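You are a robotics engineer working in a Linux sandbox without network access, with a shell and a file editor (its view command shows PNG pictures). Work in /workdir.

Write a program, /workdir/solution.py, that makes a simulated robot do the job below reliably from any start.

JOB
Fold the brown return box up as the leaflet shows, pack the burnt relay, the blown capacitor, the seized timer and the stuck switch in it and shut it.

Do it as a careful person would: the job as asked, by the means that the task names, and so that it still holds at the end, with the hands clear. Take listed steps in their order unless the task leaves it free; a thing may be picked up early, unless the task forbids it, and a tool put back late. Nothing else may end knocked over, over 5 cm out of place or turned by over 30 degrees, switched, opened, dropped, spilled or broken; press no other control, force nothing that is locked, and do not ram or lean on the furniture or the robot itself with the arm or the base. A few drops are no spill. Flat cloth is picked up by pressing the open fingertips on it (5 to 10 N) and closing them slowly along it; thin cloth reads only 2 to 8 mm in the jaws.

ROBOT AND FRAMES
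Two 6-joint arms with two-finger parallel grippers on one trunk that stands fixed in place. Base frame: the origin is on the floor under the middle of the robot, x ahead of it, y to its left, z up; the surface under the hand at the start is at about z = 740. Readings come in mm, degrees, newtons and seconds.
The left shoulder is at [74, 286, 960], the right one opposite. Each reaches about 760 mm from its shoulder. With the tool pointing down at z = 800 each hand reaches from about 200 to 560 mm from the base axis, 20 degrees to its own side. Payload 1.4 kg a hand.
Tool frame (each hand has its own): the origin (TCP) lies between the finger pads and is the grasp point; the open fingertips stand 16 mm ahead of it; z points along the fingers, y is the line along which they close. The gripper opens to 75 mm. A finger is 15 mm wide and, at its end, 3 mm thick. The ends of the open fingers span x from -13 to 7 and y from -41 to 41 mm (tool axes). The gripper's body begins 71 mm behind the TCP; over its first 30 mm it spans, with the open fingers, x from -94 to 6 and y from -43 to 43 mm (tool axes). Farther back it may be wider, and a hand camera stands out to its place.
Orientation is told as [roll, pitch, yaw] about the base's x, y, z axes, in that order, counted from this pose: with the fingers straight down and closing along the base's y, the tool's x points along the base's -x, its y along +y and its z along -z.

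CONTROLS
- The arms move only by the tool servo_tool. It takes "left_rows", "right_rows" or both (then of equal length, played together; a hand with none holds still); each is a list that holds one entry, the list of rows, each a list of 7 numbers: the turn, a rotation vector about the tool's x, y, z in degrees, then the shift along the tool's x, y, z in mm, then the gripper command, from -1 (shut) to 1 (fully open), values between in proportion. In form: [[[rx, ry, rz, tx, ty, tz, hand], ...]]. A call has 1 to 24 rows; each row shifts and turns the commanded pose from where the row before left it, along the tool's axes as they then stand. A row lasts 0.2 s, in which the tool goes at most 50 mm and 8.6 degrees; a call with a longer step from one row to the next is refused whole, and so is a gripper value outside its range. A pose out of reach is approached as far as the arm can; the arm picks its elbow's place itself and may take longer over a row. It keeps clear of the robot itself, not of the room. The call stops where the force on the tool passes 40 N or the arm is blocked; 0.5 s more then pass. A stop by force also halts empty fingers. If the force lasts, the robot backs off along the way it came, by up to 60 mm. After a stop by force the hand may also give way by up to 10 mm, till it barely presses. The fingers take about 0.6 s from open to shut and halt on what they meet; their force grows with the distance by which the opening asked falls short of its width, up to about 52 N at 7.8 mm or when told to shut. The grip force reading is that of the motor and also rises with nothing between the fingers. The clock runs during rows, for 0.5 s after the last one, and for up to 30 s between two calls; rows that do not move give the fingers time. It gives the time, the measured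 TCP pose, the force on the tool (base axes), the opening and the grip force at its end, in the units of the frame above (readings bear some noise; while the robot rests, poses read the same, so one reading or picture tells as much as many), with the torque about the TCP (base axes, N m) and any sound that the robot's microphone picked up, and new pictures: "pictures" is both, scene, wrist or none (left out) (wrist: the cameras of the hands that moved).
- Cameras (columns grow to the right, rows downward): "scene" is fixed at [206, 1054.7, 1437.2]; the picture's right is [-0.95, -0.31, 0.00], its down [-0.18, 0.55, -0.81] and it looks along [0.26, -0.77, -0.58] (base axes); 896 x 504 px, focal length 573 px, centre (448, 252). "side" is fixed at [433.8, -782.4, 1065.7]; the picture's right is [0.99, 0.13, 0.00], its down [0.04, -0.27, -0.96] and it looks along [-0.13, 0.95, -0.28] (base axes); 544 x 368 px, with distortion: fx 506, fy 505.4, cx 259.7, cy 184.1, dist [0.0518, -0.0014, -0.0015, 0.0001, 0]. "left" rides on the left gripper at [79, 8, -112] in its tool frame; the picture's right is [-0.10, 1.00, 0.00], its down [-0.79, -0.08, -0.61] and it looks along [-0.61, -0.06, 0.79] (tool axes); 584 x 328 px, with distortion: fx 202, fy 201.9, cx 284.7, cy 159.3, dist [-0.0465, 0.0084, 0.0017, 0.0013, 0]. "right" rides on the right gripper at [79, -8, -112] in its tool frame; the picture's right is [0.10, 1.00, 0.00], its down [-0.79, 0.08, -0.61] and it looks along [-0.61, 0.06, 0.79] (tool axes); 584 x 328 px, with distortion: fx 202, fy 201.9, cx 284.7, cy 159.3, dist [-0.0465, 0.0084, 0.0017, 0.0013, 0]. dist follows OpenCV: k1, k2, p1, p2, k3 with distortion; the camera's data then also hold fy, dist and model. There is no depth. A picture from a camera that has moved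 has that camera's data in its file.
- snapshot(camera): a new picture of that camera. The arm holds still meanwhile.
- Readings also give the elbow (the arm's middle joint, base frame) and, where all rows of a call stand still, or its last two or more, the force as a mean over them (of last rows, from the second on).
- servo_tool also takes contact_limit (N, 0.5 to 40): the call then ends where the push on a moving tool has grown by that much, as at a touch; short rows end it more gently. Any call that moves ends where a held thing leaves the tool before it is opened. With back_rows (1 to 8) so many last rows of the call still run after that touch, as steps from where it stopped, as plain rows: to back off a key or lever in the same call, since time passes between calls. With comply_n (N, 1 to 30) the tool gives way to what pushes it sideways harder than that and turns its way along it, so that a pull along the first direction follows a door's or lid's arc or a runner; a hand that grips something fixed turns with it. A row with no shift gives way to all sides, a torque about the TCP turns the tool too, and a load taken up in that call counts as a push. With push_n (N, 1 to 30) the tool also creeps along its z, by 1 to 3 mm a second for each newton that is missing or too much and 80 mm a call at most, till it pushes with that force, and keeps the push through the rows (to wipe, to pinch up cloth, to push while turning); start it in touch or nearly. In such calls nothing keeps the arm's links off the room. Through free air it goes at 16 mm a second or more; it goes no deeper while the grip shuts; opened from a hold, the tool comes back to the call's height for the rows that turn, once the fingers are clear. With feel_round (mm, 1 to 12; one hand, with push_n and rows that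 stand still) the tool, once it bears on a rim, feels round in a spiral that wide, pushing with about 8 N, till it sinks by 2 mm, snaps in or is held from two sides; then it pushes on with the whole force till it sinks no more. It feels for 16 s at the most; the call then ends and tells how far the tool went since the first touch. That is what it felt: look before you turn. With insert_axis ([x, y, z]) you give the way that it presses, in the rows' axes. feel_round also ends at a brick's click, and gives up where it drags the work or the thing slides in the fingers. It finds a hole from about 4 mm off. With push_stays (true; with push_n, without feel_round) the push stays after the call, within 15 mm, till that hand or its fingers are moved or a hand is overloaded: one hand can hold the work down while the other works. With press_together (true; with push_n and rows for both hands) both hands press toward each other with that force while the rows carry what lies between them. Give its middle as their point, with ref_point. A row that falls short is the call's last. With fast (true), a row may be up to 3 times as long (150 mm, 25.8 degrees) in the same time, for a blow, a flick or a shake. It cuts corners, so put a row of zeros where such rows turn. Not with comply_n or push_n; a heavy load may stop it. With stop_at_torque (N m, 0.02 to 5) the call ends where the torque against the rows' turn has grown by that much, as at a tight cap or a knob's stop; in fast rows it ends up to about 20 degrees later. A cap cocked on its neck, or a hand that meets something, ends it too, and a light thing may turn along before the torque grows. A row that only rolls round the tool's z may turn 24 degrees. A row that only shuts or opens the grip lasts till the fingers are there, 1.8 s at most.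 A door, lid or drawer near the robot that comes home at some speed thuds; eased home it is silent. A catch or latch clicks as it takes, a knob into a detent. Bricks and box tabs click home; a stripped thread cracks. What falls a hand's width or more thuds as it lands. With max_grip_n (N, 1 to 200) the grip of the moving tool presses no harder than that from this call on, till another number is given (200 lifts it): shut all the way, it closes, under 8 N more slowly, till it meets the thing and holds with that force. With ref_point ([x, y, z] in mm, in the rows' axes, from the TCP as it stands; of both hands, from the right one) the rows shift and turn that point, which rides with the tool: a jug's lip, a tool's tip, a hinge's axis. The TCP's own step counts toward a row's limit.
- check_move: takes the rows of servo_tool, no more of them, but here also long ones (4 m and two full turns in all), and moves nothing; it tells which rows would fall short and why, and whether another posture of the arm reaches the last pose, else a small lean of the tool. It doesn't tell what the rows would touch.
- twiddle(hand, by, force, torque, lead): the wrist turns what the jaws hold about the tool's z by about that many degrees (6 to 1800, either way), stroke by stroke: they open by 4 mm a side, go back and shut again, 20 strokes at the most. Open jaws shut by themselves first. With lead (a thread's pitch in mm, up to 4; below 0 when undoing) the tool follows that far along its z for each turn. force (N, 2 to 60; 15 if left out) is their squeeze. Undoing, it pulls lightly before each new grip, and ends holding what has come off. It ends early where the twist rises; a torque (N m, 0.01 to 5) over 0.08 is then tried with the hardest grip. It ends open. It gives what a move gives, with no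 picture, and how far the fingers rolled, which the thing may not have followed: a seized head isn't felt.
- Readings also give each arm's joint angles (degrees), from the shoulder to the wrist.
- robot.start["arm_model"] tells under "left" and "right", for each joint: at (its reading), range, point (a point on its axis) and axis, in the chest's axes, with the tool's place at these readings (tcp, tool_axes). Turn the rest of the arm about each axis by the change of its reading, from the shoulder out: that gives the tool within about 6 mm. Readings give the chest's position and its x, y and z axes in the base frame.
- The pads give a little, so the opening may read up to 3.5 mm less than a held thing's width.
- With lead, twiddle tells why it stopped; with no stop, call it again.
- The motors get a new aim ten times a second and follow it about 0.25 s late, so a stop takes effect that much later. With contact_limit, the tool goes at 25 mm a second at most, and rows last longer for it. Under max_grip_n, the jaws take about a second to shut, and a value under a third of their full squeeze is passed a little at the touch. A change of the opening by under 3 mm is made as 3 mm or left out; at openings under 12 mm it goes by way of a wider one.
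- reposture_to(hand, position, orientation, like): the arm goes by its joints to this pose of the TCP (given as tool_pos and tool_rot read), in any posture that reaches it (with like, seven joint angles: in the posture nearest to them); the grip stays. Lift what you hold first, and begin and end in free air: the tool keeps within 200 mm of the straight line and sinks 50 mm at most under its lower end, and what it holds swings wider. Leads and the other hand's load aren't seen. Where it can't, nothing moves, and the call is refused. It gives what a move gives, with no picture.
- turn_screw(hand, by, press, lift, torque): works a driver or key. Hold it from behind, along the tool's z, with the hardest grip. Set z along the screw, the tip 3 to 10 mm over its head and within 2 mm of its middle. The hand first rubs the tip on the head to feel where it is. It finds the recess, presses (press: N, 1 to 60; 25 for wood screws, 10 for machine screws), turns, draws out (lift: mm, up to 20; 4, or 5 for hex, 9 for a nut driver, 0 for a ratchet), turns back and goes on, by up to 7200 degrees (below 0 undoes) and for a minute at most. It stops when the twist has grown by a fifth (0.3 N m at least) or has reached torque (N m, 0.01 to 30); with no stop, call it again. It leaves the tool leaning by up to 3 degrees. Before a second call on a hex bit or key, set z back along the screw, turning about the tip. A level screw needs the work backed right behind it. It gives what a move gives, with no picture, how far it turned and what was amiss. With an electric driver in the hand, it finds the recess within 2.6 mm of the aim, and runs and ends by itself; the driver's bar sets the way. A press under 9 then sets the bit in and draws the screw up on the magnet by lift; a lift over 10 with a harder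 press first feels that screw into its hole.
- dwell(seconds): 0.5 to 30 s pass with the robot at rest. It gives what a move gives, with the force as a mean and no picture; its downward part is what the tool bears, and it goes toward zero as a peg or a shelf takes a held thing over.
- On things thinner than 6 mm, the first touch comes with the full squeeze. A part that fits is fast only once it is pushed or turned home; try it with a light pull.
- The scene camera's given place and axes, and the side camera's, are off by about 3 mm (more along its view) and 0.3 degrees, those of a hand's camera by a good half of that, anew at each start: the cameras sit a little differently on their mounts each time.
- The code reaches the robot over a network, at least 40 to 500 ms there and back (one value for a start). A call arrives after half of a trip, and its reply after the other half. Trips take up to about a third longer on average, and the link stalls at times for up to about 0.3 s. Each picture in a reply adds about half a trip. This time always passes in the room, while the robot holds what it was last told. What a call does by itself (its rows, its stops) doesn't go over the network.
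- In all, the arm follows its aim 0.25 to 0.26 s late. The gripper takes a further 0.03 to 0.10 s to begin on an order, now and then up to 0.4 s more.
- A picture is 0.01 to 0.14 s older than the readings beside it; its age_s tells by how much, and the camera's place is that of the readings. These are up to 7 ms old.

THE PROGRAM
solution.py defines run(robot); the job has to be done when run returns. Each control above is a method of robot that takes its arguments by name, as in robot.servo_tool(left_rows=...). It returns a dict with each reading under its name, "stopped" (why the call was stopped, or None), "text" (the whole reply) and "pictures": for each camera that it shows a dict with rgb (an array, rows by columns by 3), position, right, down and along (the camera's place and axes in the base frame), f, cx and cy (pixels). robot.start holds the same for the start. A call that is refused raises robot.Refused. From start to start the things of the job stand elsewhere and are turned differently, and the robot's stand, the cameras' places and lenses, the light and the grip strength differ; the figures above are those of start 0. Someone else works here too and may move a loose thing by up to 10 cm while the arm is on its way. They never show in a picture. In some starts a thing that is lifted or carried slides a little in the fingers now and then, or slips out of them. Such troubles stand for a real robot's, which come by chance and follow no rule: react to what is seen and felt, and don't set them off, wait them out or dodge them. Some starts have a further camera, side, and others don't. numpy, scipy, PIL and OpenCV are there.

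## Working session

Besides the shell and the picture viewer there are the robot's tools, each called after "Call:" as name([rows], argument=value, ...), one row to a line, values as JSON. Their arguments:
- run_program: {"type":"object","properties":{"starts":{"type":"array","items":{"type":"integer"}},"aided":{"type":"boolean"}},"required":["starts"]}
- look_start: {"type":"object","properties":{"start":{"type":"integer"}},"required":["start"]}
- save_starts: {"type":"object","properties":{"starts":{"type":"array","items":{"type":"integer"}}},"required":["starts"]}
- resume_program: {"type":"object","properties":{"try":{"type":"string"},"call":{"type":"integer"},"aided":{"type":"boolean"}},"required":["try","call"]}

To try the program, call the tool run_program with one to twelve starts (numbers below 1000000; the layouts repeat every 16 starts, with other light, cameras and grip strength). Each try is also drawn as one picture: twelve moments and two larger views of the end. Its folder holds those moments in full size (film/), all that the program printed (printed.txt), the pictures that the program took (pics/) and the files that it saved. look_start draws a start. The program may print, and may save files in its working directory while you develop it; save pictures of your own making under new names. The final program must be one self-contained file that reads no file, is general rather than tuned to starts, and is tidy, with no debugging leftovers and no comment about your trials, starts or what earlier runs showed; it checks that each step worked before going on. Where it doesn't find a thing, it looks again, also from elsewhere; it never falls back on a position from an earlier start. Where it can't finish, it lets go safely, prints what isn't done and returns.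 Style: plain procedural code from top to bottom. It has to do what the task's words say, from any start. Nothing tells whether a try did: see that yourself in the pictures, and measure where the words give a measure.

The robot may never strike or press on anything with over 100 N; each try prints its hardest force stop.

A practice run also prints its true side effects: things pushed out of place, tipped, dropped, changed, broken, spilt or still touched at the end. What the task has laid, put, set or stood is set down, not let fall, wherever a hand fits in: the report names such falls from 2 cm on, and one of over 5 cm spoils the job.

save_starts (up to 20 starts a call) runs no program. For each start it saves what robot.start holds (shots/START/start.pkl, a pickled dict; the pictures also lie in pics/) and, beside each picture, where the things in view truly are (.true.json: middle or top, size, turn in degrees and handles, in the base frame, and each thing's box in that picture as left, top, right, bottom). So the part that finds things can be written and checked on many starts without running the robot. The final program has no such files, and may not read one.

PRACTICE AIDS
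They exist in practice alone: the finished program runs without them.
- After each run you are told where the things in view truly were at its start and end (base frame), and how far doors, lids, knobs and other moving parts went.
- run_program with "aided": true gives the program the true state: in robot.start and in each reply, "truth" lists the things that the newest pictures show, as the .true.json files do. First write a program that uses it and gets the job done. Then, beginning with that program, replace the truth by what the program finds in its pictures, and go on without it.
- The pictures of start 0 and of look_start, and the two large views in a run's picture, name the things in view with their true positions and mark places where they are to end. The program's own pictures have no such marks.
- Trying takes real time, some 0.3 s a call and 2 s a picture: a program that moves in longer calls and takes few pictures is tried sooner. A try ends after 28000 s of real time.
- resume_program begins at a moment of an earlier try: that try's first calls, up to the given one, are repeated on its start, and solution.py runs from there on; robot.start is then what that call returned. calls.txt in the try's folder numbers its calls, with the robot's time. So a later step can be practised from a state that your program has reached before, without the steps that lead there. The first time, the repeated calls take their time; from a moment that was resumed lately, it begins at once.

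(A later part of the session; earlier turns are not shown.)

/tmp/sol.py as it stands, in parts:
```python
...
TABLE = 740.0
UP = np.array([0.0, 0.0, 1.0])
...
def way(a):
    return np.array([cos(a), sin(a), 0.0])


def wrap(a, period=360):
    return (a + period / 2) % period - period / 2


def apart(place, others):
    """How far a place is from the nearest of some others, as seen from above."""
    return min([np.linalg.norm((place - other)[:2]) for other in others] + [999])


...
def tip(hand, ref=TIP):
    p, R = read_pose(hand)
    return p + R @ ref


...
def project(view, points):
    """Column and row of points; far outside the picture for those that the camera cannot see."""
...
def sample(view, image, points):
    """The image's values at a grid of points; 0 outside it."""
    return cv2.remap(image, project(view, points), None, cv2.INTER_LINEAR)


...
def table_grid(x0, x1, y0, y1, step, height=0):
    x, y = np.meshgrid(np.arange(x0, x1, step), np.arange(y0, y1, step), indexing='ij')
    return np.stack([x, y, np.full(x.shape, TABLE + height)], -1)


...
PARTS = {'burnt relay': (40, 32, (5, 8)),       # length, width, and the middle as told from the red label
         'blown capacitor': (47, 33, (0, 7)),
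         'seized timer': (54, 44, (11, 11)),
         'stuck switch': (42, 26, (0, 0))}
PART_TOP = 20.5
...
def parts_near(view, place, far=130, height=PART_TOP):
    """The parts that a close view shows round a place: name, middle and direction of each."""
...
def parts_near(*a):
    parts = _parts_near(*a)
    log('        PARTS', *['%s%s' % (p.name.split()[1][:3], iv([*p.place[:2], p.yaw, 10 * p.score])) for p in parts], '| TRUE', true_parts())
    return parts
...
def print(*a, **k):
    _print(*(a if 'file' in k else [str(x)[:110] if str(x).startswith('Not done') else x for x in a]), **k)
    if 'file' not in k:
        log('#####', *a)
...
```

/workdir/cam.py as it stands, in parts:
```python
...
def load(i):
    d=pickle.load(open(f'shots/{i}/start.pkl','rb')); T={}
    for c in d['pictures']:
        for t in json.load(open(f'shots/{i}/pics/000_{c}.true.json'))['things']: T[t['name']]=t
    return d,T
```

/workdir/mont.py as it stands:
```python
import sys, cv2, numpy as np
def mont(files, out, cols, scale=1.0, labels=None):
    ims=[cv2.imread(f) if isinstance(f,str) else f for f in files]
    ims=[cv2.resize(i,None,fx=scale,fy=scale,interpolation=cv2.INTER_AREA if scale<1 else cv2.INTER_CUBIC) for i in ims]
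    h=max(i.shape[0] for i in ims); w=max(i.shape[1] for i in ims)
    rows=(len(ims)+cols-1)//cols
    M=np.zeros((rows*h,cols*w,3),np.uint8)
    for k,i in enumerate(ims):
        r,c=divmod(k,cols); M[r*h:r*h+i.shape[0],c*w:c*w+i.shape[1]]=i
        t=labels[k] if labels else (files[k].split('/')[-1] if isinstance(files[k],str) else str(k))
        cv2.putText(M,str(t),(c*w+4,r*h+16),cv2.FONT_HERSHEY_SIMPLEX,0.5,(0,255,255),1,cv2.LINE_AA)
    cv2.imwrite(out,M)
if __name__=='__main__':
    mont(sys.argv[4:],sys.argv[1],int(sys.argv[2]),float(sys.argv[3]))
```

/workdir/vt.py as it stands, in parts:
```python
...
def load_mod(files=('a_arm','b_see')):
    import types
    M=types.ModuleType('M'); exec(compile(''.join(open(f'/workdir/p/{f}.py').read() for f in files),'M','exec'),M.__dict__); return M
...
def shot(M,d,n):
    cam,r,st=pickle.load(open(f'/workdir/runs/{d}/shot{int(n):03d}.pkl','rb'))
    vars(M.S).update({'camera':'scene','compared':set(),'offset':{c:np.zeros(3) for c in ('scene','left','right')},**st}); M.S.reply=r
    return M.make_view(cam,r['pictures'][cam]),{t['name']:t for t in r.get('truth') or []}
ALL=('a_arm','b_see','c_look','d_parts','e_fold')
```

```bash
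cd /workdir; ./lg 054 75 211
```

```text
77 l:  box(384,-7,742,2) |   box(387,-9,741,2) 0.96
78 pin L(-119,17,2) e(29,23,53) F(-4,0,21)
79 r:  box(384,-7,742,2) |   box(383,-4,744,2) 0.89
80 lift_edge R(125,-3,7) e(-1,1,5) F(-1,0,2) o70
81 lift_edge R(103,-1,6) e(23,-3,0) F(5,3,3) o71
82 lift_edge R(44,7,95) e(0,0,1) F(3,-3,-1) o70
83 lift_edge R(108,1,116) e(-1,-1,0) F(-1,1,0) o70
84 bend_side R(125,2,61) e(0,0,4) F(-1,1,0) o70
85 lift_edge R(125,0,4) e(0,2,5) F(-1,-2,5) o70
86 lift_edge R(103,1,6) e(23,-1,2) F(6,-2,2) o71
87 lift_edge R(80,-1,92) e(35,-8,1) F(6,1,2) o71
88 lift_edge R(-27,-3,155) e(2,-2,2) F(5,-3,-1) o70
89 lift_edge R(109,5,119) e(0,3,5) F(-1,1,0) o70
90 bend_side R(125,4,58) e(0,3,3) F(0,-1,2) o70
91 lift_edge R(125,-3,4) e(0,2,8) F(-1,0,8) o70
92 lift_edge R(101,1,6) e(21,-1,2) F(6,0,3) o71
93 lift_edge R(75,-1,92) e(33,-8,2) F(8,-4,1) o71
94 lift_edge R(7,1,167) e(39,1,16) F(9,-2,2) o71
95 lift_edge R(129,1,108) e(-2,0,0) F(-1,1,0) o70
97 l: LS=17 BW=3 box(385,-10,741,3) |  LS=17 box(391,-9,742,4) 0.93
===== 2 bend the right side after call 97
99 r:  box(385,-10,741,3) |   box(385,-8,745,3) 0.92
100 pin R(123,20,-5) e(-20,22,48) F(2,0,19)
101 l:  box(385,-8,742,3) |   box(392,-9,741,4) 0.86
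102 lift_edge L(-125,-5,10) e(3,1,8) F(-1,-4,7) o70
103 lift_edge L(-100,-2,11) e(-21,-6,1) F(-6,1,3) o70
104 lift_edge L(-65,-2,93) e(-26,-9,-3) F(-7,-4,1) o70
105 lift_edge L(10,6,163) e(-21,12,8) F(-6,1,0) o70
106 lift_edge L(-106,0,117) e(0,0,-1) F(0,3,0) o70
107 bend_side L(-125,-4,59) e(-1,-4,0) F(0,0,1) o70
108 lift_edge L(-125,-2,10) e(1,-2,9) F(0,-1,10) o70
109 lift_edge L(-88,0,14) e(-8,-4,3) F(-3,-2,4) o70
110 lift_edge L(-46,1,89) e(-19,-5,-2) F(-4,-4,1) o70
111 lift_edge L(-96,-1,108) e(-2,-1,-5) F(2,3,0) o70
112 bend_side L(-126,-2,61) e(-2,-2,1) F(0,0,0) o70
113 lift_edge L(-125,-3,10) e(-1,-1,8) F(-1,0,11) o70
114 lift_edge L(-88,0,14) e(-9,-3,3) F(-3,-2,6) o70
115 lift_edge L(-47,0,89) e(-19,-6,-2) F(-6,-4,0) o70
116 lift_edge L(-97,-1,107) e(-2,-1,-5) F(1,3,0) o70
117 bend_side L(-125,-2,59) e(0,-2,-1) F(0,0,0) o70
118 lift_edge L(-125,-3,10) e(1,-2,9) F(-1,0,10) o70
119 lift_edge L(-88,0,13) e(-9,-4,2) F(-4,-2,6) o70
120 lift_edge L(-47,0,90) e(-19,-6,-1) F(-6,-4,1) o70
121 lift_edge L(-98,0,107) e(-3,0,-5) F(2,3,0) o70
122 bend_side L(-126,-2,59) e(-1,-2,-1) F(0,0,0) o70
123 lift_edge L(-125,-2,10) e(0,0,8) F(-2,-2,9) o70
124 lift_edge L(-89,0,14) e(-9,-4,3) F(-3,-1,4) o70
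125 lift_edge L(-46,2,89) e(-18,-5,-2) F(-5,-2,1) o70
126 lift_edge L(-98,0,108) e(-3,0,-4) F(1,3,0) o70
127 bend_side L(-126,-2,59) e(-1,-2,0) F(0,0,1) o70
128 lift_edge L(-124,-2,10) e(1,-1,9) F(-1,0,8) o70
129 lift_edge L(-89,-1,14) e(-10,-4,2) F(-2,1,5) o70
130 lift_edge L(-47,0,89) e(-18,-6,-2) F(-4,-3,1) o70
131 lift_edge L(-97,-1,108) e(-1,-1,-5) F(2,4,0) o70
132 bend_side L(-125,-1,59) e(0,-1,0) F(0,0,1) o70
134 r: LS=27 RS=12 box(387,-5,741,2) |  LS=15 RS=17 box(389,-9,738,2) 0.89
===== 3 raise the left side after call 134
136 r:  box(387,-5,741,2) |  LS=17 RS=17 box(384,-7,739,2) 0.88
137 pin R(42,0,2) e(-30,27,55) F(4,1,20)
138 l:  box(387,-5,741,2) |  LS=18 box(388,-18,741,3) 0.91
139 get_under L(-165,-2,3) e(2,-3,12) F(-3,0,5)
140 get_under L(-133,-3,4) e(-6,-3,-4) F(-3,1,0)
141 sweep L(-121,-3,20) e(-8,-5,-18) F(-2,2,-5)
142 sweep L(-116,-5,27) e(-23,-9,-28) F(-3,1,-5)
143 sweep L(-110,-5,30) e(-32,-10,-29) F(-7,-4,-3)
144 sweep L(-86,0,44) e(-23,-6,-21) F(-4,-1,0)
145 sweep L(-58,-4,40) e(-2,-5,0) F(0,-1,1)
146 sweep L(-56,-11,3) e(15,7,31) F(-3,-1,13)
147 sweep L(-121,-2,105) e(-3,-3,-7) F(0,-1,0)
150 r: LS=58 box(387,-5,741,2) |  LS=54 box(384,1,743,3) 0.92
152 r:  box(387,-5,741,2) |   box(382,-5,741,3) 0.86
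153 pin R(42,-3,0) e(-32,26,52) F(2,-1,20)
154 l:  box(387,-5,741,2) |   box(385,-8,740,3) 0.90
155 get_under L(-165,-1,4) e(1,-1,12) F(-3,-2,7)
156 get_under L(-129,-5,5) e(-2,-5,-3) F(0,-1,1)
157 sweep L(-116,-2,30) e(-4,-4,-7) F(-1,2,-2)
158 sweep L(-100,-5,37) e(-12,-7,-13) F(-3,-1,-1)
159 sweep L(-85,-2,39) e(-13,-4,-8) F(-3,-2,1)
160 sweep L(-73,-2,34) e(-13,-3,-2) F(-4,-2,2)
161 sweep L(-68,-2,30) e(-12,-2,-2) F(-4,-1,2)
162 sweep L(-62,-3,18) e(13,20,55) F(-10,0,25)
163 sweep L(-121,-1,107) e(-4,-1,-6) F(0,-1,-1)
166 r: LS=82 LFe=-36 LBe=-36 box(387,-5,741,2) |  LS=81 LFe=-36 LBe=-30 box(385,2,743,3) 0.93
168 r:  box(387,-5,741,2) |   box(384,-5,741,3) 0.86
169 pin R(40,-2,0) e(-31,27,53) F(2,0,20)
170 l:  box(387,-5,741,2) |   box(388,-8,741,2) 0.90
171 get_under L(-164,-4,4) e(2,-2,12) F(-4,1,8)
172 get_under L(-128,-4,5) e(-2,-4,-3) F(-1,1,-1)
173 sweep L(-117,-2,31) e(-2,-4,-6) F(0,1,-1)
174 sweep L(-96,-3,35) e(-6,-4,-8) F(-2,0,-1)
175 sweep L(-76,0,41) e(-8,-2,-5) F(-1,1,1)
176 sweep L(-65,0,33) e(-5,0,0) F(-2,1,0)
177 sweep L(-55,-1,14) e(24,26,60) F(-10,1,25)
178 sweep L(-119,-2,107) e(-1,-1,-6) F(0,0,-1)
181 r: LS=90 LFe=-40 LBe=-40 box(387,-4,741,2) |  LS=88 LFe=-40 LBe=-41 box(385,2,743,3) 0.91
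===== 4 raise the right side after call 181
183 l:  box(387,-4,741,2) |   box(389,-3,742,2) 0.93
184 pin L(-42,-2,0) e(35,26,55) F(-5,0,22)
185 r:  box(387,-4,741,2) |   box(386,-4,738,2) 0.92
186 get_under R(165,1,2) e(-2,2,11) F(0,-2,4)
187 get_under R(134,1,3) e(8,1,-3) F(5,2,0)
188 sweep R(126,1,23) e(12,0,-13) F(1,2,-5)
189 sweep R(109,1,38) e(17,0,-10) F(5,2,-1)
190 sweep R(89,1,40) e(17,1,-7) F(5,1,0)
191 sweep R(70,1,35) e(15,1,-4) F(3,-1,0)
192 sweep R(58,0,21) e(-8,18,50) F(7,-1,17)
193 sweep R(116,0,107) e(-1,-1,-4) F(0,-1,-1)
196 l: RS=77 RFe=-12 RBe=-12 box(387,-5,741,2) |  RS=76 RFe=-12 RBe=-25 box(388,-5,742,2) 0.90
198 l:  box(387,-5,741,2) |  RBe=-22 box(395,-1,740,2) 0.88
199 pin L(-40,-4,2) e(37,25,57) F(-4,-1,25)
200 r:  box(387,-5,741,2) |  RBe=-22 box(390,-3,739,2) 0.92
201 get_under R(166,0,1) e(-3,2,10) F(2,-1,6)
202 get_under R(127,-2,3) e(1,-1,-3) F(1,-1,-1)
203 sweep R(115,1,32) e(2,-1,-3) F(0,0,-1)
204 sweep R(90,0,37) e(3,1,-2) F(1,3,0)
205 sweep R(73,0,35) e(10,-1,-2) F(2,-1,0)
206 sweep R(67,0,31) e(6,1,2) F(3,-2,2)
207 sweep R(57,-2,15) e(-12,22,56) F(7,-2,22)
208 sweep R(116,-1,106) e(-1,-1,-4) F(0,0,-1)
211 l: RS=86 RBe=-35 RFe=-35 box(387,-6,741,2) |  RS=85 RFe=-36 RBe=-25 box(388,-6,742,2) 0.93
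===== 5 fold in the right front ear after call 211
```

```bash
cd /workdir; cat t11.py; cat t10.py | head -60; ls runs | tail -20; cat lg | head -60; head -5 runs/054_start104/calls.txt; sed -n '208,214p' runs/054_start104/calls.txt
```

```text
from vt import *
M=load_mod(ALL); S=M.S
def sharp(view,place,far=110):
    grid=M.table_grid(place[0]-far,place[0]+far,place[1]-far,place[1]+far,1,12)
    light=M.sample(view,view.light,grid)
    fine,coarse=(np.hypot(*np.gradient(cv2.GaussianBlur(light,(0,0),s))) for s in (1.2,4))
    free=cv2.erode(M.sample(view,view.free,grid),np.ones((13,13)))>0.99
    return M.sample(view,view.rgb,grid)[...,::-1],(fine-1.2*coarse)*free
ims=[]
for d,n,c in (('050_start111',44,(610,-200)),('050_start111',34,(600,10)),('049_start101',41,(600,-290)),('049_start101',16,(320,-150)),('049_start104',19,(400,-130)),('050_start101',145,(350,-60))):
    v,T=shot(M,d,n); a,e=sharp(v,c)
    ims+= [a,cv2.applyColorMap(np.clip(e*4000,0,255).astype(np.uint8),cv2.COLORMAP_JET)]
mont(ims,'v/a.png',6,1,['']*12)
from vt import *
import glob,sys,re
M=load_mod(ALL); S=M.S
tot=miss=false=wrong=0
for d in sys.argv[1:]:
    log=open(f'runs/{d}/log.txt').read()
    for n,what in re.findall(r'^(\d+) +\S*>(inspect|take_part|draw_into_reach) ',log,re.M):
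        v,T=shot(M,d,n); p=M.tip(v.camera)*[1,1,0]+[0,0,740]
        seen=M.parts_near(v,p)
        for name in M.PARTS:
            if name in T:
                c=np.array(T[name]['centre']); px=M.project(v,c[None])[0]
                if M.apart(c,[p])<90 and 30<px[1]<170:
                    tot+=1; near=[q for q in seen if M.apart(q.place,[c])<42]
                    if not near: miss+=1; print(d,n,'missed',name,px)
                    elif min(near,key=lambda q:M.apart(q.place,[c])).name!=name: wrong+=1; print(d,n,'name',name,[q.name for q in near])
        for q in seen:
            if M.apart(q.place,[np.array(T[k]['centre']) for k in M.PARTS if k in T])>55: false+=1; print(d,n,'false',q)
print(tot,miss,false,wrong)
042_start8
043_start8
044_start8
045_start8
046_start8
047_start101
047_start104
047_start111
047_start97
048_start104
049_start101
049_start104
049_start111
050_start101
050_start104
050_start111
051_start104
052_start104
053_start104
054_start104
#!/usr/bin/env python3
"""lg TRY FROM TO [all|brief]: compact log"""
import sys,re,glob
d=sorted(glob.glob(f'/workdir/runs/{sys.argv[1]}*'))[0]; lo,hi=(int(sys.argv[2]),int(sys.argv[3])) if len(sys.argv)>3 else (0,9999); mode=sys.argv[-1]
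L=open(d+'/log.txt').read().split('\n'); n=0; last={}; true={}
def angles(l): return {k:int(v) for k,v in re.findall(r'\b([A-Z]{2,3}e?)=(-?\d+)',l)}
for i,l in enumerate(L):
    m=re.match(r'(\d+) ',l)
    if m: n=int(m[1])
    flagged=i+1<len(L) and '!!' in L[i+1]
    show=lo<=n<=hi
    if ' TRUE' in l and m:
        true=angles(l); ch={k:v for k,v in true.items() if abs(v-last.get(k,0))>2}; last.update(ch); box=re.search(r'box\S+ t\S+',l); box=box[0] if box else ''
        head=f"{n} {l.split(' TRUE')[0].split()[-1][0]}: "+' '.join(f'{k}={v}' for k,v in ch.items())+' '+box.replace(' t0','')
        continue
    if not show: continue
    if 'FIT' in l or 'LOCATE' in l:
        f=angles(l); uns=re.findall(r"\('([a-z ]+)'",l)
        bad={k:v for k,v in f.items() if (k in true and abs(v-true[k])>4) or (uns and k in ch)}
        b=re.search(r'box\S+',l)[0]; g=re.search(r'good (\S+)',l)
        if mode!='brief' or uns or not g or float(g[1])<0.8: print(head,'|',' '.join(l.split()[:3]) if 'LOCATE' in l else 'failed' if 'failed' in l else '',' '.join(f'{k}={v}' for k,v in bad.items()),b,g[1] if g else '')
        continue
    if m and ' r' in l:
        name=l.split()[2].split('>')[-1]
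        if not flagged and mode!='all' and (mode=='brief' or name in ('go','unpin','go_both','release')): continue
        l=f"{n} {name} "+' '.join(l.split()[4:])
        l=l.replace('-0,','0,').replace('-0)','0)').replace(' o0','')
    elif l.strip().startswith(('PARTS','SPOTS','PUSH')) and mode=='brief': continue
    print(re.sub(r'\(the readings are from.*|; the commanded.*| cpu [\d.]+|approached as far as the arm can','',l.strip())[:200])
1 4.7 s servo_tool
2 6.5 s servo_tool
3 6.6 s snapshot
4 11.0 s servo_tool
5 11.1 s snapshot
208 350.7 s servo_tool
209 352.9 s servo_tool
210 354.6 s servo_tool
211 354.7 s snapshot
212 357.5 s servo_tool
213 357.6 s snapshot
214 360.5 s servo_tool
```

```bash
cd /workdir; python3 - <<'E'
import json,glob,collections
c=collections.Counter()
for f in glob.glob('shots/*/pics/*scene.true.json'):
    d=json.load(open(f))
    d=d if isinstance(d,list) else d.get('things',d)
    for t in d: c[t['name']]+=1
print(c)
E
ls shots | wc -l; grep -l "left the tool" runs/*/log.txt; grep -h -B3 -A6 "left the tool" runs/050_start*/log.txt | cut -c1-260 | head -70
```

```text
Counter({'brown return box': 16, 'burnt relay': 16, 'brown return box inside': 16, 'blown capacitor': 16, 'seized timer': 16, 'stuck switch': 16, 'brown return box front wall': 16, 'brown return box right side': 16, 'brown return box back wall': 16, 'brown return box wall top': 15, 'brown return box left side': 15, 'brown return box inner wall': 14, 'brown return box right back ear': 14, 'brown return box right front ear': 13, 'brown return box left front ear': 13, 'brown return box left back ear': 13, 'brown return box lid': 6, 'brown return box left lid wing': 4, 'brown return box right lid wing': 4, 'brown return box lid flap': 1})
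16
runs/050_start111/log.txt
38 284/98 take_part>grip r1 R(224,110,8) e(-4,2,9) F(0,-2,1) o50 
39 290/100 park_parts>take_part r3 R(227,106,39) e(-1,-2,-8) F(-0,3,-1) o50 
40 302/104 put_down>go r12 R(564,-11,52) e(-7,8,19) F(-2,-1,-1) o27  
      !! ['stopped in row 11 (right hand): the held thing left the tool; the commanded pose is now the measured one']
41 309/106 park_parts>put_down r9 R(570,-16,4) e(-1,3,8) F(-1,-3,4) o0 
42 314/109 put_down>release r5 R(570,-19,59) e(-1,-3,-4) F(-0,-0,-1) o16 
43 323/112 inspect>go r12 R(397,54,99) e(-0,-0,4) F(-0,-1,0) o75 
44     park_parts>inspect right TRUE  box(451,243,741,13 t0)
        PARTS tim(591,-152,-165,15) rel(614,-256,360,8) | TRUE rel(612,-261,750,0,0) cap(627,-217,757,72,90) tim(593,-155,751,-165,0) swi(624,-334,750,0,0)
45 331/115 take_part>go r2 R(399,61,50) e(-1,2,4) F(-1,6,0) o75 
```

```bash
cd /workdir; cat vt.py; cat > t14.py <<'E'
from vt import *
import glob,sys,re
M=load_mod(ALL); S=M.S
src='''
def lumps_near(view, place, far):
    """Things of a part's size by their sharp edges alone: after a fall a part may hide its label."""
    grid = table_grid(place[0] - far, place[0] + far, place[1] - far, place[1] + far, 1, 13)
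    light = sample(view, view.light, grid)
    (dx, dy), soft = (np.gradient(cv2.GaussianBlur(light, (0, 0), blur)) for blur in (1.2, 4))
    plain = cv2.erode(sample(view, view.free * (view.card < 0.7), grid), np.ones((9, 9))) > 0.99
    edges = (np.hypot(dx, dy) - 1.2 * np.hypot(*soft) > THR) & plain & (np.linalg.norm(grid - view.position, axis=2) < 300)
    count, labels = cv2.connectedComponents(cv2.dilate(edges.astype(np.uint8), np.ones((9, 9))))
    lumps = []
    for k in range(1, count):
        own = edges & (labels == k)
        yaw = np.degrees(np.angle(((dx + 1j * dy)[own] ** 4 / np.hypot(dx, dy)[own] ** 3).sum())) / 4
        axes = np.array([way(yaw), way(yaw + 90)])
        low, high = np.percentile(grid[own] @ axes.T, [1, 99], axis=0)
        if own.sum() > 120 and 20 < min(high - low) and max(high - low) < 85:
            lumps.append(SimpleNamespace(name='part', place=(low + high) / 2 @ axes + TABLE * UP, yaw=yaw, size=(54, 54), score=own.sum()/100, ext=high-low))
    return lumps
'''
M.THR=float(sys.argv[1]); exec(src,vars(M))
tot=miss=false=0; E=[]; Y=[]
for d in sys.argv[2:]:
    log=open(f'runs/{d}/log.txt').read()
    for n,what in re.findall(r'^(\d+) +\S*>(inspect|take_part|draw_into_reach) ',log,re.M):
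        v,T=shot(M,d,n); p=M.tip(v.camera)*[1,1,0]+[0,0,740]
        seen=M.lumps_near(v,p,130); lab=M.parts_near(v,p)
        for name in M.PARTS:
            if name in T:
                c=np.array(T[name]['centre']); px=M.project(v,c[None])[0]
                if M.apart(c,[p])<90 and 30<px[1]<170:
                    tot+=1; near=[q for q in seen if M.apart(q.place,[c])<42]
                    if not near: miss+=1; print(d,n,'missed',name,px)
                    else:
                        q=min(near,key=lambda q:M.apart(q.place,[c])); l=[r for r in lab if M.apart(r.place,[q.place])<30]
                        if l: E.append(M.apart(q.place,[l[0].place])); Y.append(abs(M.wrap(q.yaw-l[0].yaw,90)))
                        else: print(d,n,'only lump',name,q.place,q.yaw,q.ext,c,T[name]['yaw'])
        for q in seen:
            if M.apart(q.place,[np.array(T[k]['centre']) for k in M.PARTS if k in T])>55: false+=1; print(d,n,'false',q.place.round(),q.ext.round(),q.score)
print(tot,miss,false,np.percentile(E,[50,90,100]),np.percentile(Y,[50,90,100]))
E
python3 t14.py 0.022 047_start101 047_start104 047_start111 047_start97 049_start101 049_start104 049_start111 050_start101 050_start104 050_start111 2>&1 | tail -50
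```

```text
import numpy as np, cv2, pickle, time
from mont import mont
def load_mod(files=('a_arm','b_see')):
    import types
    M=types.ModuleType('M'); exec(compile(''.join(open(f'/workdir/p/{f}.py').read() for f in files),'M','exec'),M.__dict__); return M
def draw(M,view,fit,scale=2,txt=''):
    im=cv2.resize(cv2.cvtColor(view.rgb,cv2.COLOR_RGB2BGR),None,fx=scale,fy=scale,interpolation=cv2.INTER_CUBIC)
    m=cv2.resize(view.free,None,fx=scale,fy=scale)<0.5; im[m,1]=np.minimum(255,im[m,1].astype(int)+25)
    e=M.visible_edges(view,fit)
    if len(e.rim):
        s=M.edge_strength(view,e,1).max(1)
        for p,r,k in zip(M.project(view,e.points),e.rim,s):
            c=((0,255,0) if r else (255,255,0)) if k>0.3 else ((0,0,255) if r else (255,0,255))
            cv2.circle(im,tuple(np.round((p+0.5)*scale-0.5).astype(int)),1,c,-1)
    cv2.putText(im,txt,(4,im.shape[0]-8),cv2.FONT_HERSHEY_SIMPLEX,0.45,(255,255,255),1,cv2.LINE_AA)
    return im
np.set_printoptions(precision=1,suppress=True,linewidth=200)
def shot(M,d,n):
    cam,r,st=pickle.load(open(f'/workdir/runs/{d}/shot{int(n):03d}.pkl','rb'))
    vars(M.S).update({'camera':'scene','compared':set(),'offset':{c:np.zeros(3) for c in ('scene','left','right')},**st}); M.S.reply=r
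    return M.make_view(cam,r['pictures'][cam]),{t['name']:t for t in r.get('truth') or []}
ALL=('a_arm','b_see','c_look','d_parts','e_fold')
049_start101 4 missed seized timer [288.4 140.7]
049_start101 4 missed stuck switch [289.9  84.2]
049_start101 6 missed seized timer [290.7 127.9]
049_start101 48 false [ 216. -467.  740.] [71. 52.] 4.15
049_start101 73 false [ 414. -397.  740.] [49. 20.] 3.67
049_start101 225 false [ 186. -370.  740.] [31. 75.] 3.31
049_start101 225 false [ 216. -465.  740.] [77. 57.] 4.52
049_start101 317 false [ 216. -464.  740.] [76. 59.] 4.79
049_start104 6 missed stuck switch [297.8  96. ]
049_start104 19 only lump burnt relay [ 443.6 -100.1  740. ] -2.2884448 [56.9 54.3] [ 457. -112.  750.] 40.0
049_start104 19 missed blown capacitor [275.2  92.3]
049_start104 19 missed seized timer [208.1 116.1]
049_start111 29 missed blown capacitor [234.8 113.4]
049_start111 38 missed blown capacitor [280.9  74. ]
050_start101 4 missed seized timer [288.6 141.3]
050_start101 4 missed stuck switch [290.1  85. ]
050_start101 6 missed seized timer [294.3 130.7]
050_start101 6 missed stuck switch [256.1  73.2]
050_start104 6 false [314. -89. 740.] [84. 31.] 2.47
050_start104 17 only lump burnt relay [442.7 -97.2 740. ] -10.420869 [52.5 54.9] [ 457. -112.  750.] 40.0
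050_start104 17 missed blown capacitor [274.2  93.6]
050_start104 17 missed seized timer [208.2 117.9]
050_start111 27 missed blown capacitor [234.7 113.4]
050_start111 36 missed blown capacitor [281.1  75.5]
050_start111 44 missed blown capacitor [211.8  79.7]
050_start111 44 missed seized timer [280.   68.6]
050_start111 46 missed blown capacitor [197.1 110.2]
050_start111 46 missed seized timer [278.2  97.3]
94 20 6 [ 6.5 11.4 28.4] [ 1.8  5.5 12. ]
```

```bash
cd /workdir; cat > t14.py <<'E'
from vt import *
import glob,sys,re
M=load_mod(ALL); S=M.S
src='''
def lumps_near(view, place, far, parts):
    """Other things of a part's size, by their sharp edges alone: after a fall a part may hide its label."""
    plain = view.free * (view.card < 0.7)
    for part in parts:
        corners = [part.place + a * (PARTS[part.name][0] / 2 + 2) * way(part.yaw) + b * (PARTS[part.name][1] / 2 + 2) * way(part.yaw + 90) + z * UP
                   for a, b, z in product((-1, 1), (-1, 1), (0, PART_TOP))]
        cv2.fillConvexPoly(plain, cv2.convexHull(project(view, corners).astype(np.int32)), 0)
    grid = table_grid(place[0] - far, place[0] + far, place[1] - far, place[1] + far, 1, 13)
    light = sample(view, view.light, grid)
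    (dx, dy), soft = (np.gradient(cv2.GaussianBlur(light, (0, 0), blur)) for blur in (1.2, 4))
    edges = np.hypot(dx, dy) - 1.2 * np.hypot(*soft) > THR
    edges &= cv2.erode(sample(view, plain, grid), np.ones((7, 7))) > 0.99
    count, labels = cv2.connectedComponents(cv2.dilate(edges.astype(np.uint8), np.ones((11, 11))))
    lumps = []
    global DBG; DBG=(sample(view,view.rgb,grid)[...,::-1].copy(), edges)
    for k in range(1, count):
        own = edges & (labels == k)
        yaw = np.degrees(np.angle(((dx + 1j * dy)[own] ** 4).sum())) / 4
        axes = np.array([way(yaw), way(yaw + 90)])
        low, high = np.percentile(grid[own] @ axes.T, [1, 99], axis=0)
        if own.sum() > 120 and 20 < min(high - low) and max(high - low) < 85:
            lumps.append(SimpleNamespace(name='part', place=(low + high) / 2 @ axes + TABLE * UP, yaw=yaw, size=(54, 54), score=own.sum()/100, ext=high-low))
    return lumps
'''
M.THR=float(sys.argv[1]); exec(src,vars(M))
ims=[]
for d in sys.argv[2:]:
    log=open(f'runs/{d}/log.txt').read()
    for n,what in re.findall(r'^(\d+) +\S*>(inspect|take_part|draw_into_reach) ',log,re.M):
        v,T=shot(M,d,n); p=M.tip(v.camera)*[1,1,0]+[0,0,740]
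        lab=M.parts_near(v,p); seen=[q for q in M.lumps_near(v,p,130,lab) if q.place[1]>-365]
        for q in seen:
            k=min([k for k in M.PARTS if k in T],key=lambda k:M.apart(q.place,[np.array(T[k]['centre'])]),default=None)
            print(d,n,q.place[:2].round(),round(q.yaw),q.ext.round(),q.score,'|',k and (k,T[k]['centre'],T[k]['yaw'],T[k]['tilt']))
        if seen or (d,n) in (('050_start111','44'),('050_start111','46')):
            a,e=M.DBG; b=a.copy(); b[e]=(0,255,255); ims+=[a,b]
mont(ims[:24],'v/a.png',6,1,['']*24)
E
python3 t14.py 0.018 047_start101 047_start104 047_start111 047_start97 049_start101 049_start104 049_start111 050_start101 050_start104 050_start111 2>&1 | tail -50
```

```text
049_start101 96 [ 635. -243.] 1 [39. 21.] 1.45 | ('blown capacitor', [620.0, -263.0, 750.0], -3.0, 0)
049_start101 121 [ 548. -224.] -25 [42. 22.] 1.6 | ('seized timer', [533.0, -264.0, 751.0], 178.0, 0)
049_start101 129 [413. 130.] 43 [29. 64.] 1.41 | ('burnt relay', [537.0, -138.0, 750.0], -152.0, 0)
049_start101 131 [ 610. -267.] 20 [26. 42.] 2.7 | ('blown capacitor', [620.0, -263.0, 750.0], -3.0, 0)
049_start101 151 [ 188. -350.] 2 [37. 83.] 2.69 | ('seized timer', [533.0, -264.0, 751.0], 178.0, 0)
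049_start101 160 [ 549. -224.] -27 [41. 22.] 1.44 | ('seized timer', [533.0, -264.0, 751.0], 178.0, 0)
049_start101 160 [ 634. -239.] 0 [38. 20.] 1.57 | ('blown capacitor', [620.0, -263.0, 750.0], -3.0, 0)
049_start101 172 [ 189. -353.] 1 [37. 78.] 2.68 | ('seized timer', [533.0, -264.0, 751.0], 178.0, 0)
049_start101 181 [ 190. -351.] 2 [40. 83.] 2.9 | ('seized timer', [533.0, -264.0, 751.0], 178.0, 0)
049_start101 188 [ 190. -351.] 2 [38. 82.] 2.92 | ('seized timer', [533.0, -264.0, 751.0], 178.0, 0)
049_start101 195 [ 187. -351.] 2 [34. 82.] 2.63 | ('seized timer', [533.0, -264.0, 751.0], 178.0, 0)
049_start101 197 [ 582. -338.] 11 [20. 30.] 1.27 | ('stuck switch', [590.0, -334.0, 750.0], -175.0, 0)
049_start101 197 [ 627. -289.] -42 [27. 26.] 1.28 | ('blown capacitor', [620.0, -263.0, 750.0], -3.0, 0)
049_start101 204 [ 550. -223.] -39 [38. 29.] 1.4 | ('seized timer', [533.0, -264.0, 751.0], 178.0, 0)
049_start101 221 [410. 131.] 36 [39. 64.] 1.66 | ('burnt relay', [537.0, -138.0, 750.0], -152.0, 0)
049_start101 223 [ 612. -267.] -39 [39. 38.] 2.95 | ('blown capacitor', [620.0, -263.0, 750.0], -3.0, 0)
049_start101 234 [ 189. -351.] 1 [38. 84.] 2.9 | ('seized timer', [533.0, -264.0, 751.0], 178.0, 0)
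049_start101 236 [ 626. -289.] -35 [30. 23.] 1.23 | ('blown capacitor', [620.0, -263.0, 750.0], -3.0, 0)
049_start101 259 [ 626. -289.] -42 [30. 27.] 1.46 | ('blown capacitor', [620.0, -263.0, 750.0], -3.0, 0)
049_start101 266 [ 548. -225.] -35 [37. 29.] 1.45 | ('seized timer', [533.0, -264.0, 751.0], 178.0, 0)
049_start101 266 [ 637. -242.] -2 [40. 21.] 1.8 | ('blown capacitor', [620.0, -263.0, 750.0], -3.0, 0)
049_start101 277 [ 188. -351.] 1 [38. 83.] 3.03 | ('seized timer', [533.0, -264.0, 751.0], 178.0, 0)
049_start101 295 [ 550. -224.] -36 [37. 27.] 1.29 | ('seized timer', [533.0, -264.0, 751.0], 178.0, 0)
049_start101 295 [ 635. -241.] 2 [40. 21.] 1.63 | ('blown capacitor', [620.0, -263.0, 750.0], -3.0, 0)
049_start101 313 [411. 131.] -39 [72. 23.] 1.67 | ('burnt relay', [537.0, -138.0, 750.0], -152.0, 0)
049_start101 315 [ 611. -267.] -45 [38. 36.] 2.69 | ('blown capacitor', [620.0, -263.0, 750.0], -3.0, 0)
049_start101 346 [ 188. -351.] 2 [36. 83.] 2.91 | ('seized timer', [533.0, -264.0, 751.0], 178.0, 0)
049_start101 348 [ 626. -289.] 44 [28. 27.] 1.24 | ('blown capacitor', [620.0, -263.0, 750.0], -3.0, 0)
049_start101 375 [ 190. -351.] 2 [39. 83.] 2.77 | ('seized timer', [533.0, -264.0, 751.0], 178.0, 0)
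049_start101 384 [ 600. -261.] 15 [21. 26.] 2.05 | ('blown capacitor', [620.0, -263.0, 750.0], -3.0, 0)
049_start104 4 [ 359. -116.] -24 [25. 43.] 2.39 | ('blown capacitor', [372.0, -146.0, 750.0], 150.0, 0)
049_start104 17 [ 367. -202.] -20 [37. 68.] 2.2 | ('seized timer', [378.0, -219.0, 751.0], -89.0, 0)
049_start111 17 [547. -16.] 15 [32. 34.] 1.86 | ('burnt relay', [502.0, -34.0, 750.0], 93.0, 0)
049_start111 27 [690.  44.] -36 [62. 46.] 5.93 | ('blown capacitor', [693.0, 48.0, 750.0], 150.0, 0)
049_start111 29 [637.  40.] -31 [66. 57.] 5.09 | ('blown capacitor', [693.0, 48.0, 750.0], 150.0, 0)
049_start111 38 [566.   9.] -40 [42. 64.] 6.66 | ('blown capacitor', [597.0, 14.0, 750.0], 149.0, 0)
050_start101 6 [304.  55.] 29 [76. 37.] 3.72 | ('seized timer', [339.0, 56.0, 751.0], 178.0, 0)
050_start101 27 [378. 127.] -15 [76. 35.] 2.39 | ('seized timer', [346.0, 63.0, 751.0], 177.0, 0)
050_start101 35 [ 550. -223.] 40 [38. 30.] 1.86 | ('seized timer', [535.0, -264.0, 751.0], 176.0, 0)
050_start101 35 [ 642. -240.] 5 [44. 25.] 1.75 | ('blown capacitor', [626.0, -263.0, 750.0], -4.0, 0)
050_start101 151 [ 644. -241.] -2 [46. 20.] 2.27 | ('blown capacitor', [626.0, -263.0, 750.0], -4.0, 0)
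050_start104 4 [ 358. -116.] -24 [25. 42.] 2.37 | ('blown capacitor', [372.0, -146.0, 750.0], 150.0, 0)
050_start104 15 [ 366. -202.] -17 [41. 67.] 2.24 | ('seized timer', [378.0, -219.0, 751.0], -89.0, 0)
050_start111 16 [550. -16.] 17 [27. 33.] 1.78 | ('burnt relay', [502.0, -34.0, 750.0], 93.0, 0)
050_start111 25 [688.  44.] -34 [59. 43.] 5.41 | ('blown capacitor', [693.0, 48.0, 750.0], 150.0, 0)
050_start111 27 [636.  40.] -32 [66. 57.] 5.56 | ('blown capacitor', [693.0, 48.0, 750.0], 150.0, 0)
050_start111 36 [565.   6.] -41 [41. 62.] 6.53 | ('blown capacitor', [597.0, 13.0, 750.0], 150.0, 0)
050_start111 44 [ 624. -208.] -19 [27. 51.] 4.38 | ('blown capacitor', [627.0, -217.0, 757.0], 72.0, 90)
050_start111 46 [ 600. -125.] 13 [83. 20.] 2.24 | ('seized timer', [593.0, -155.0, 751.0], -165.0, 0)
050_start111 46 [ 611. -194.] -20 [46. 70.] 3.44 | ('blown capacitor', [627.0, -217.0, 757.0], 72.0, 90)
```

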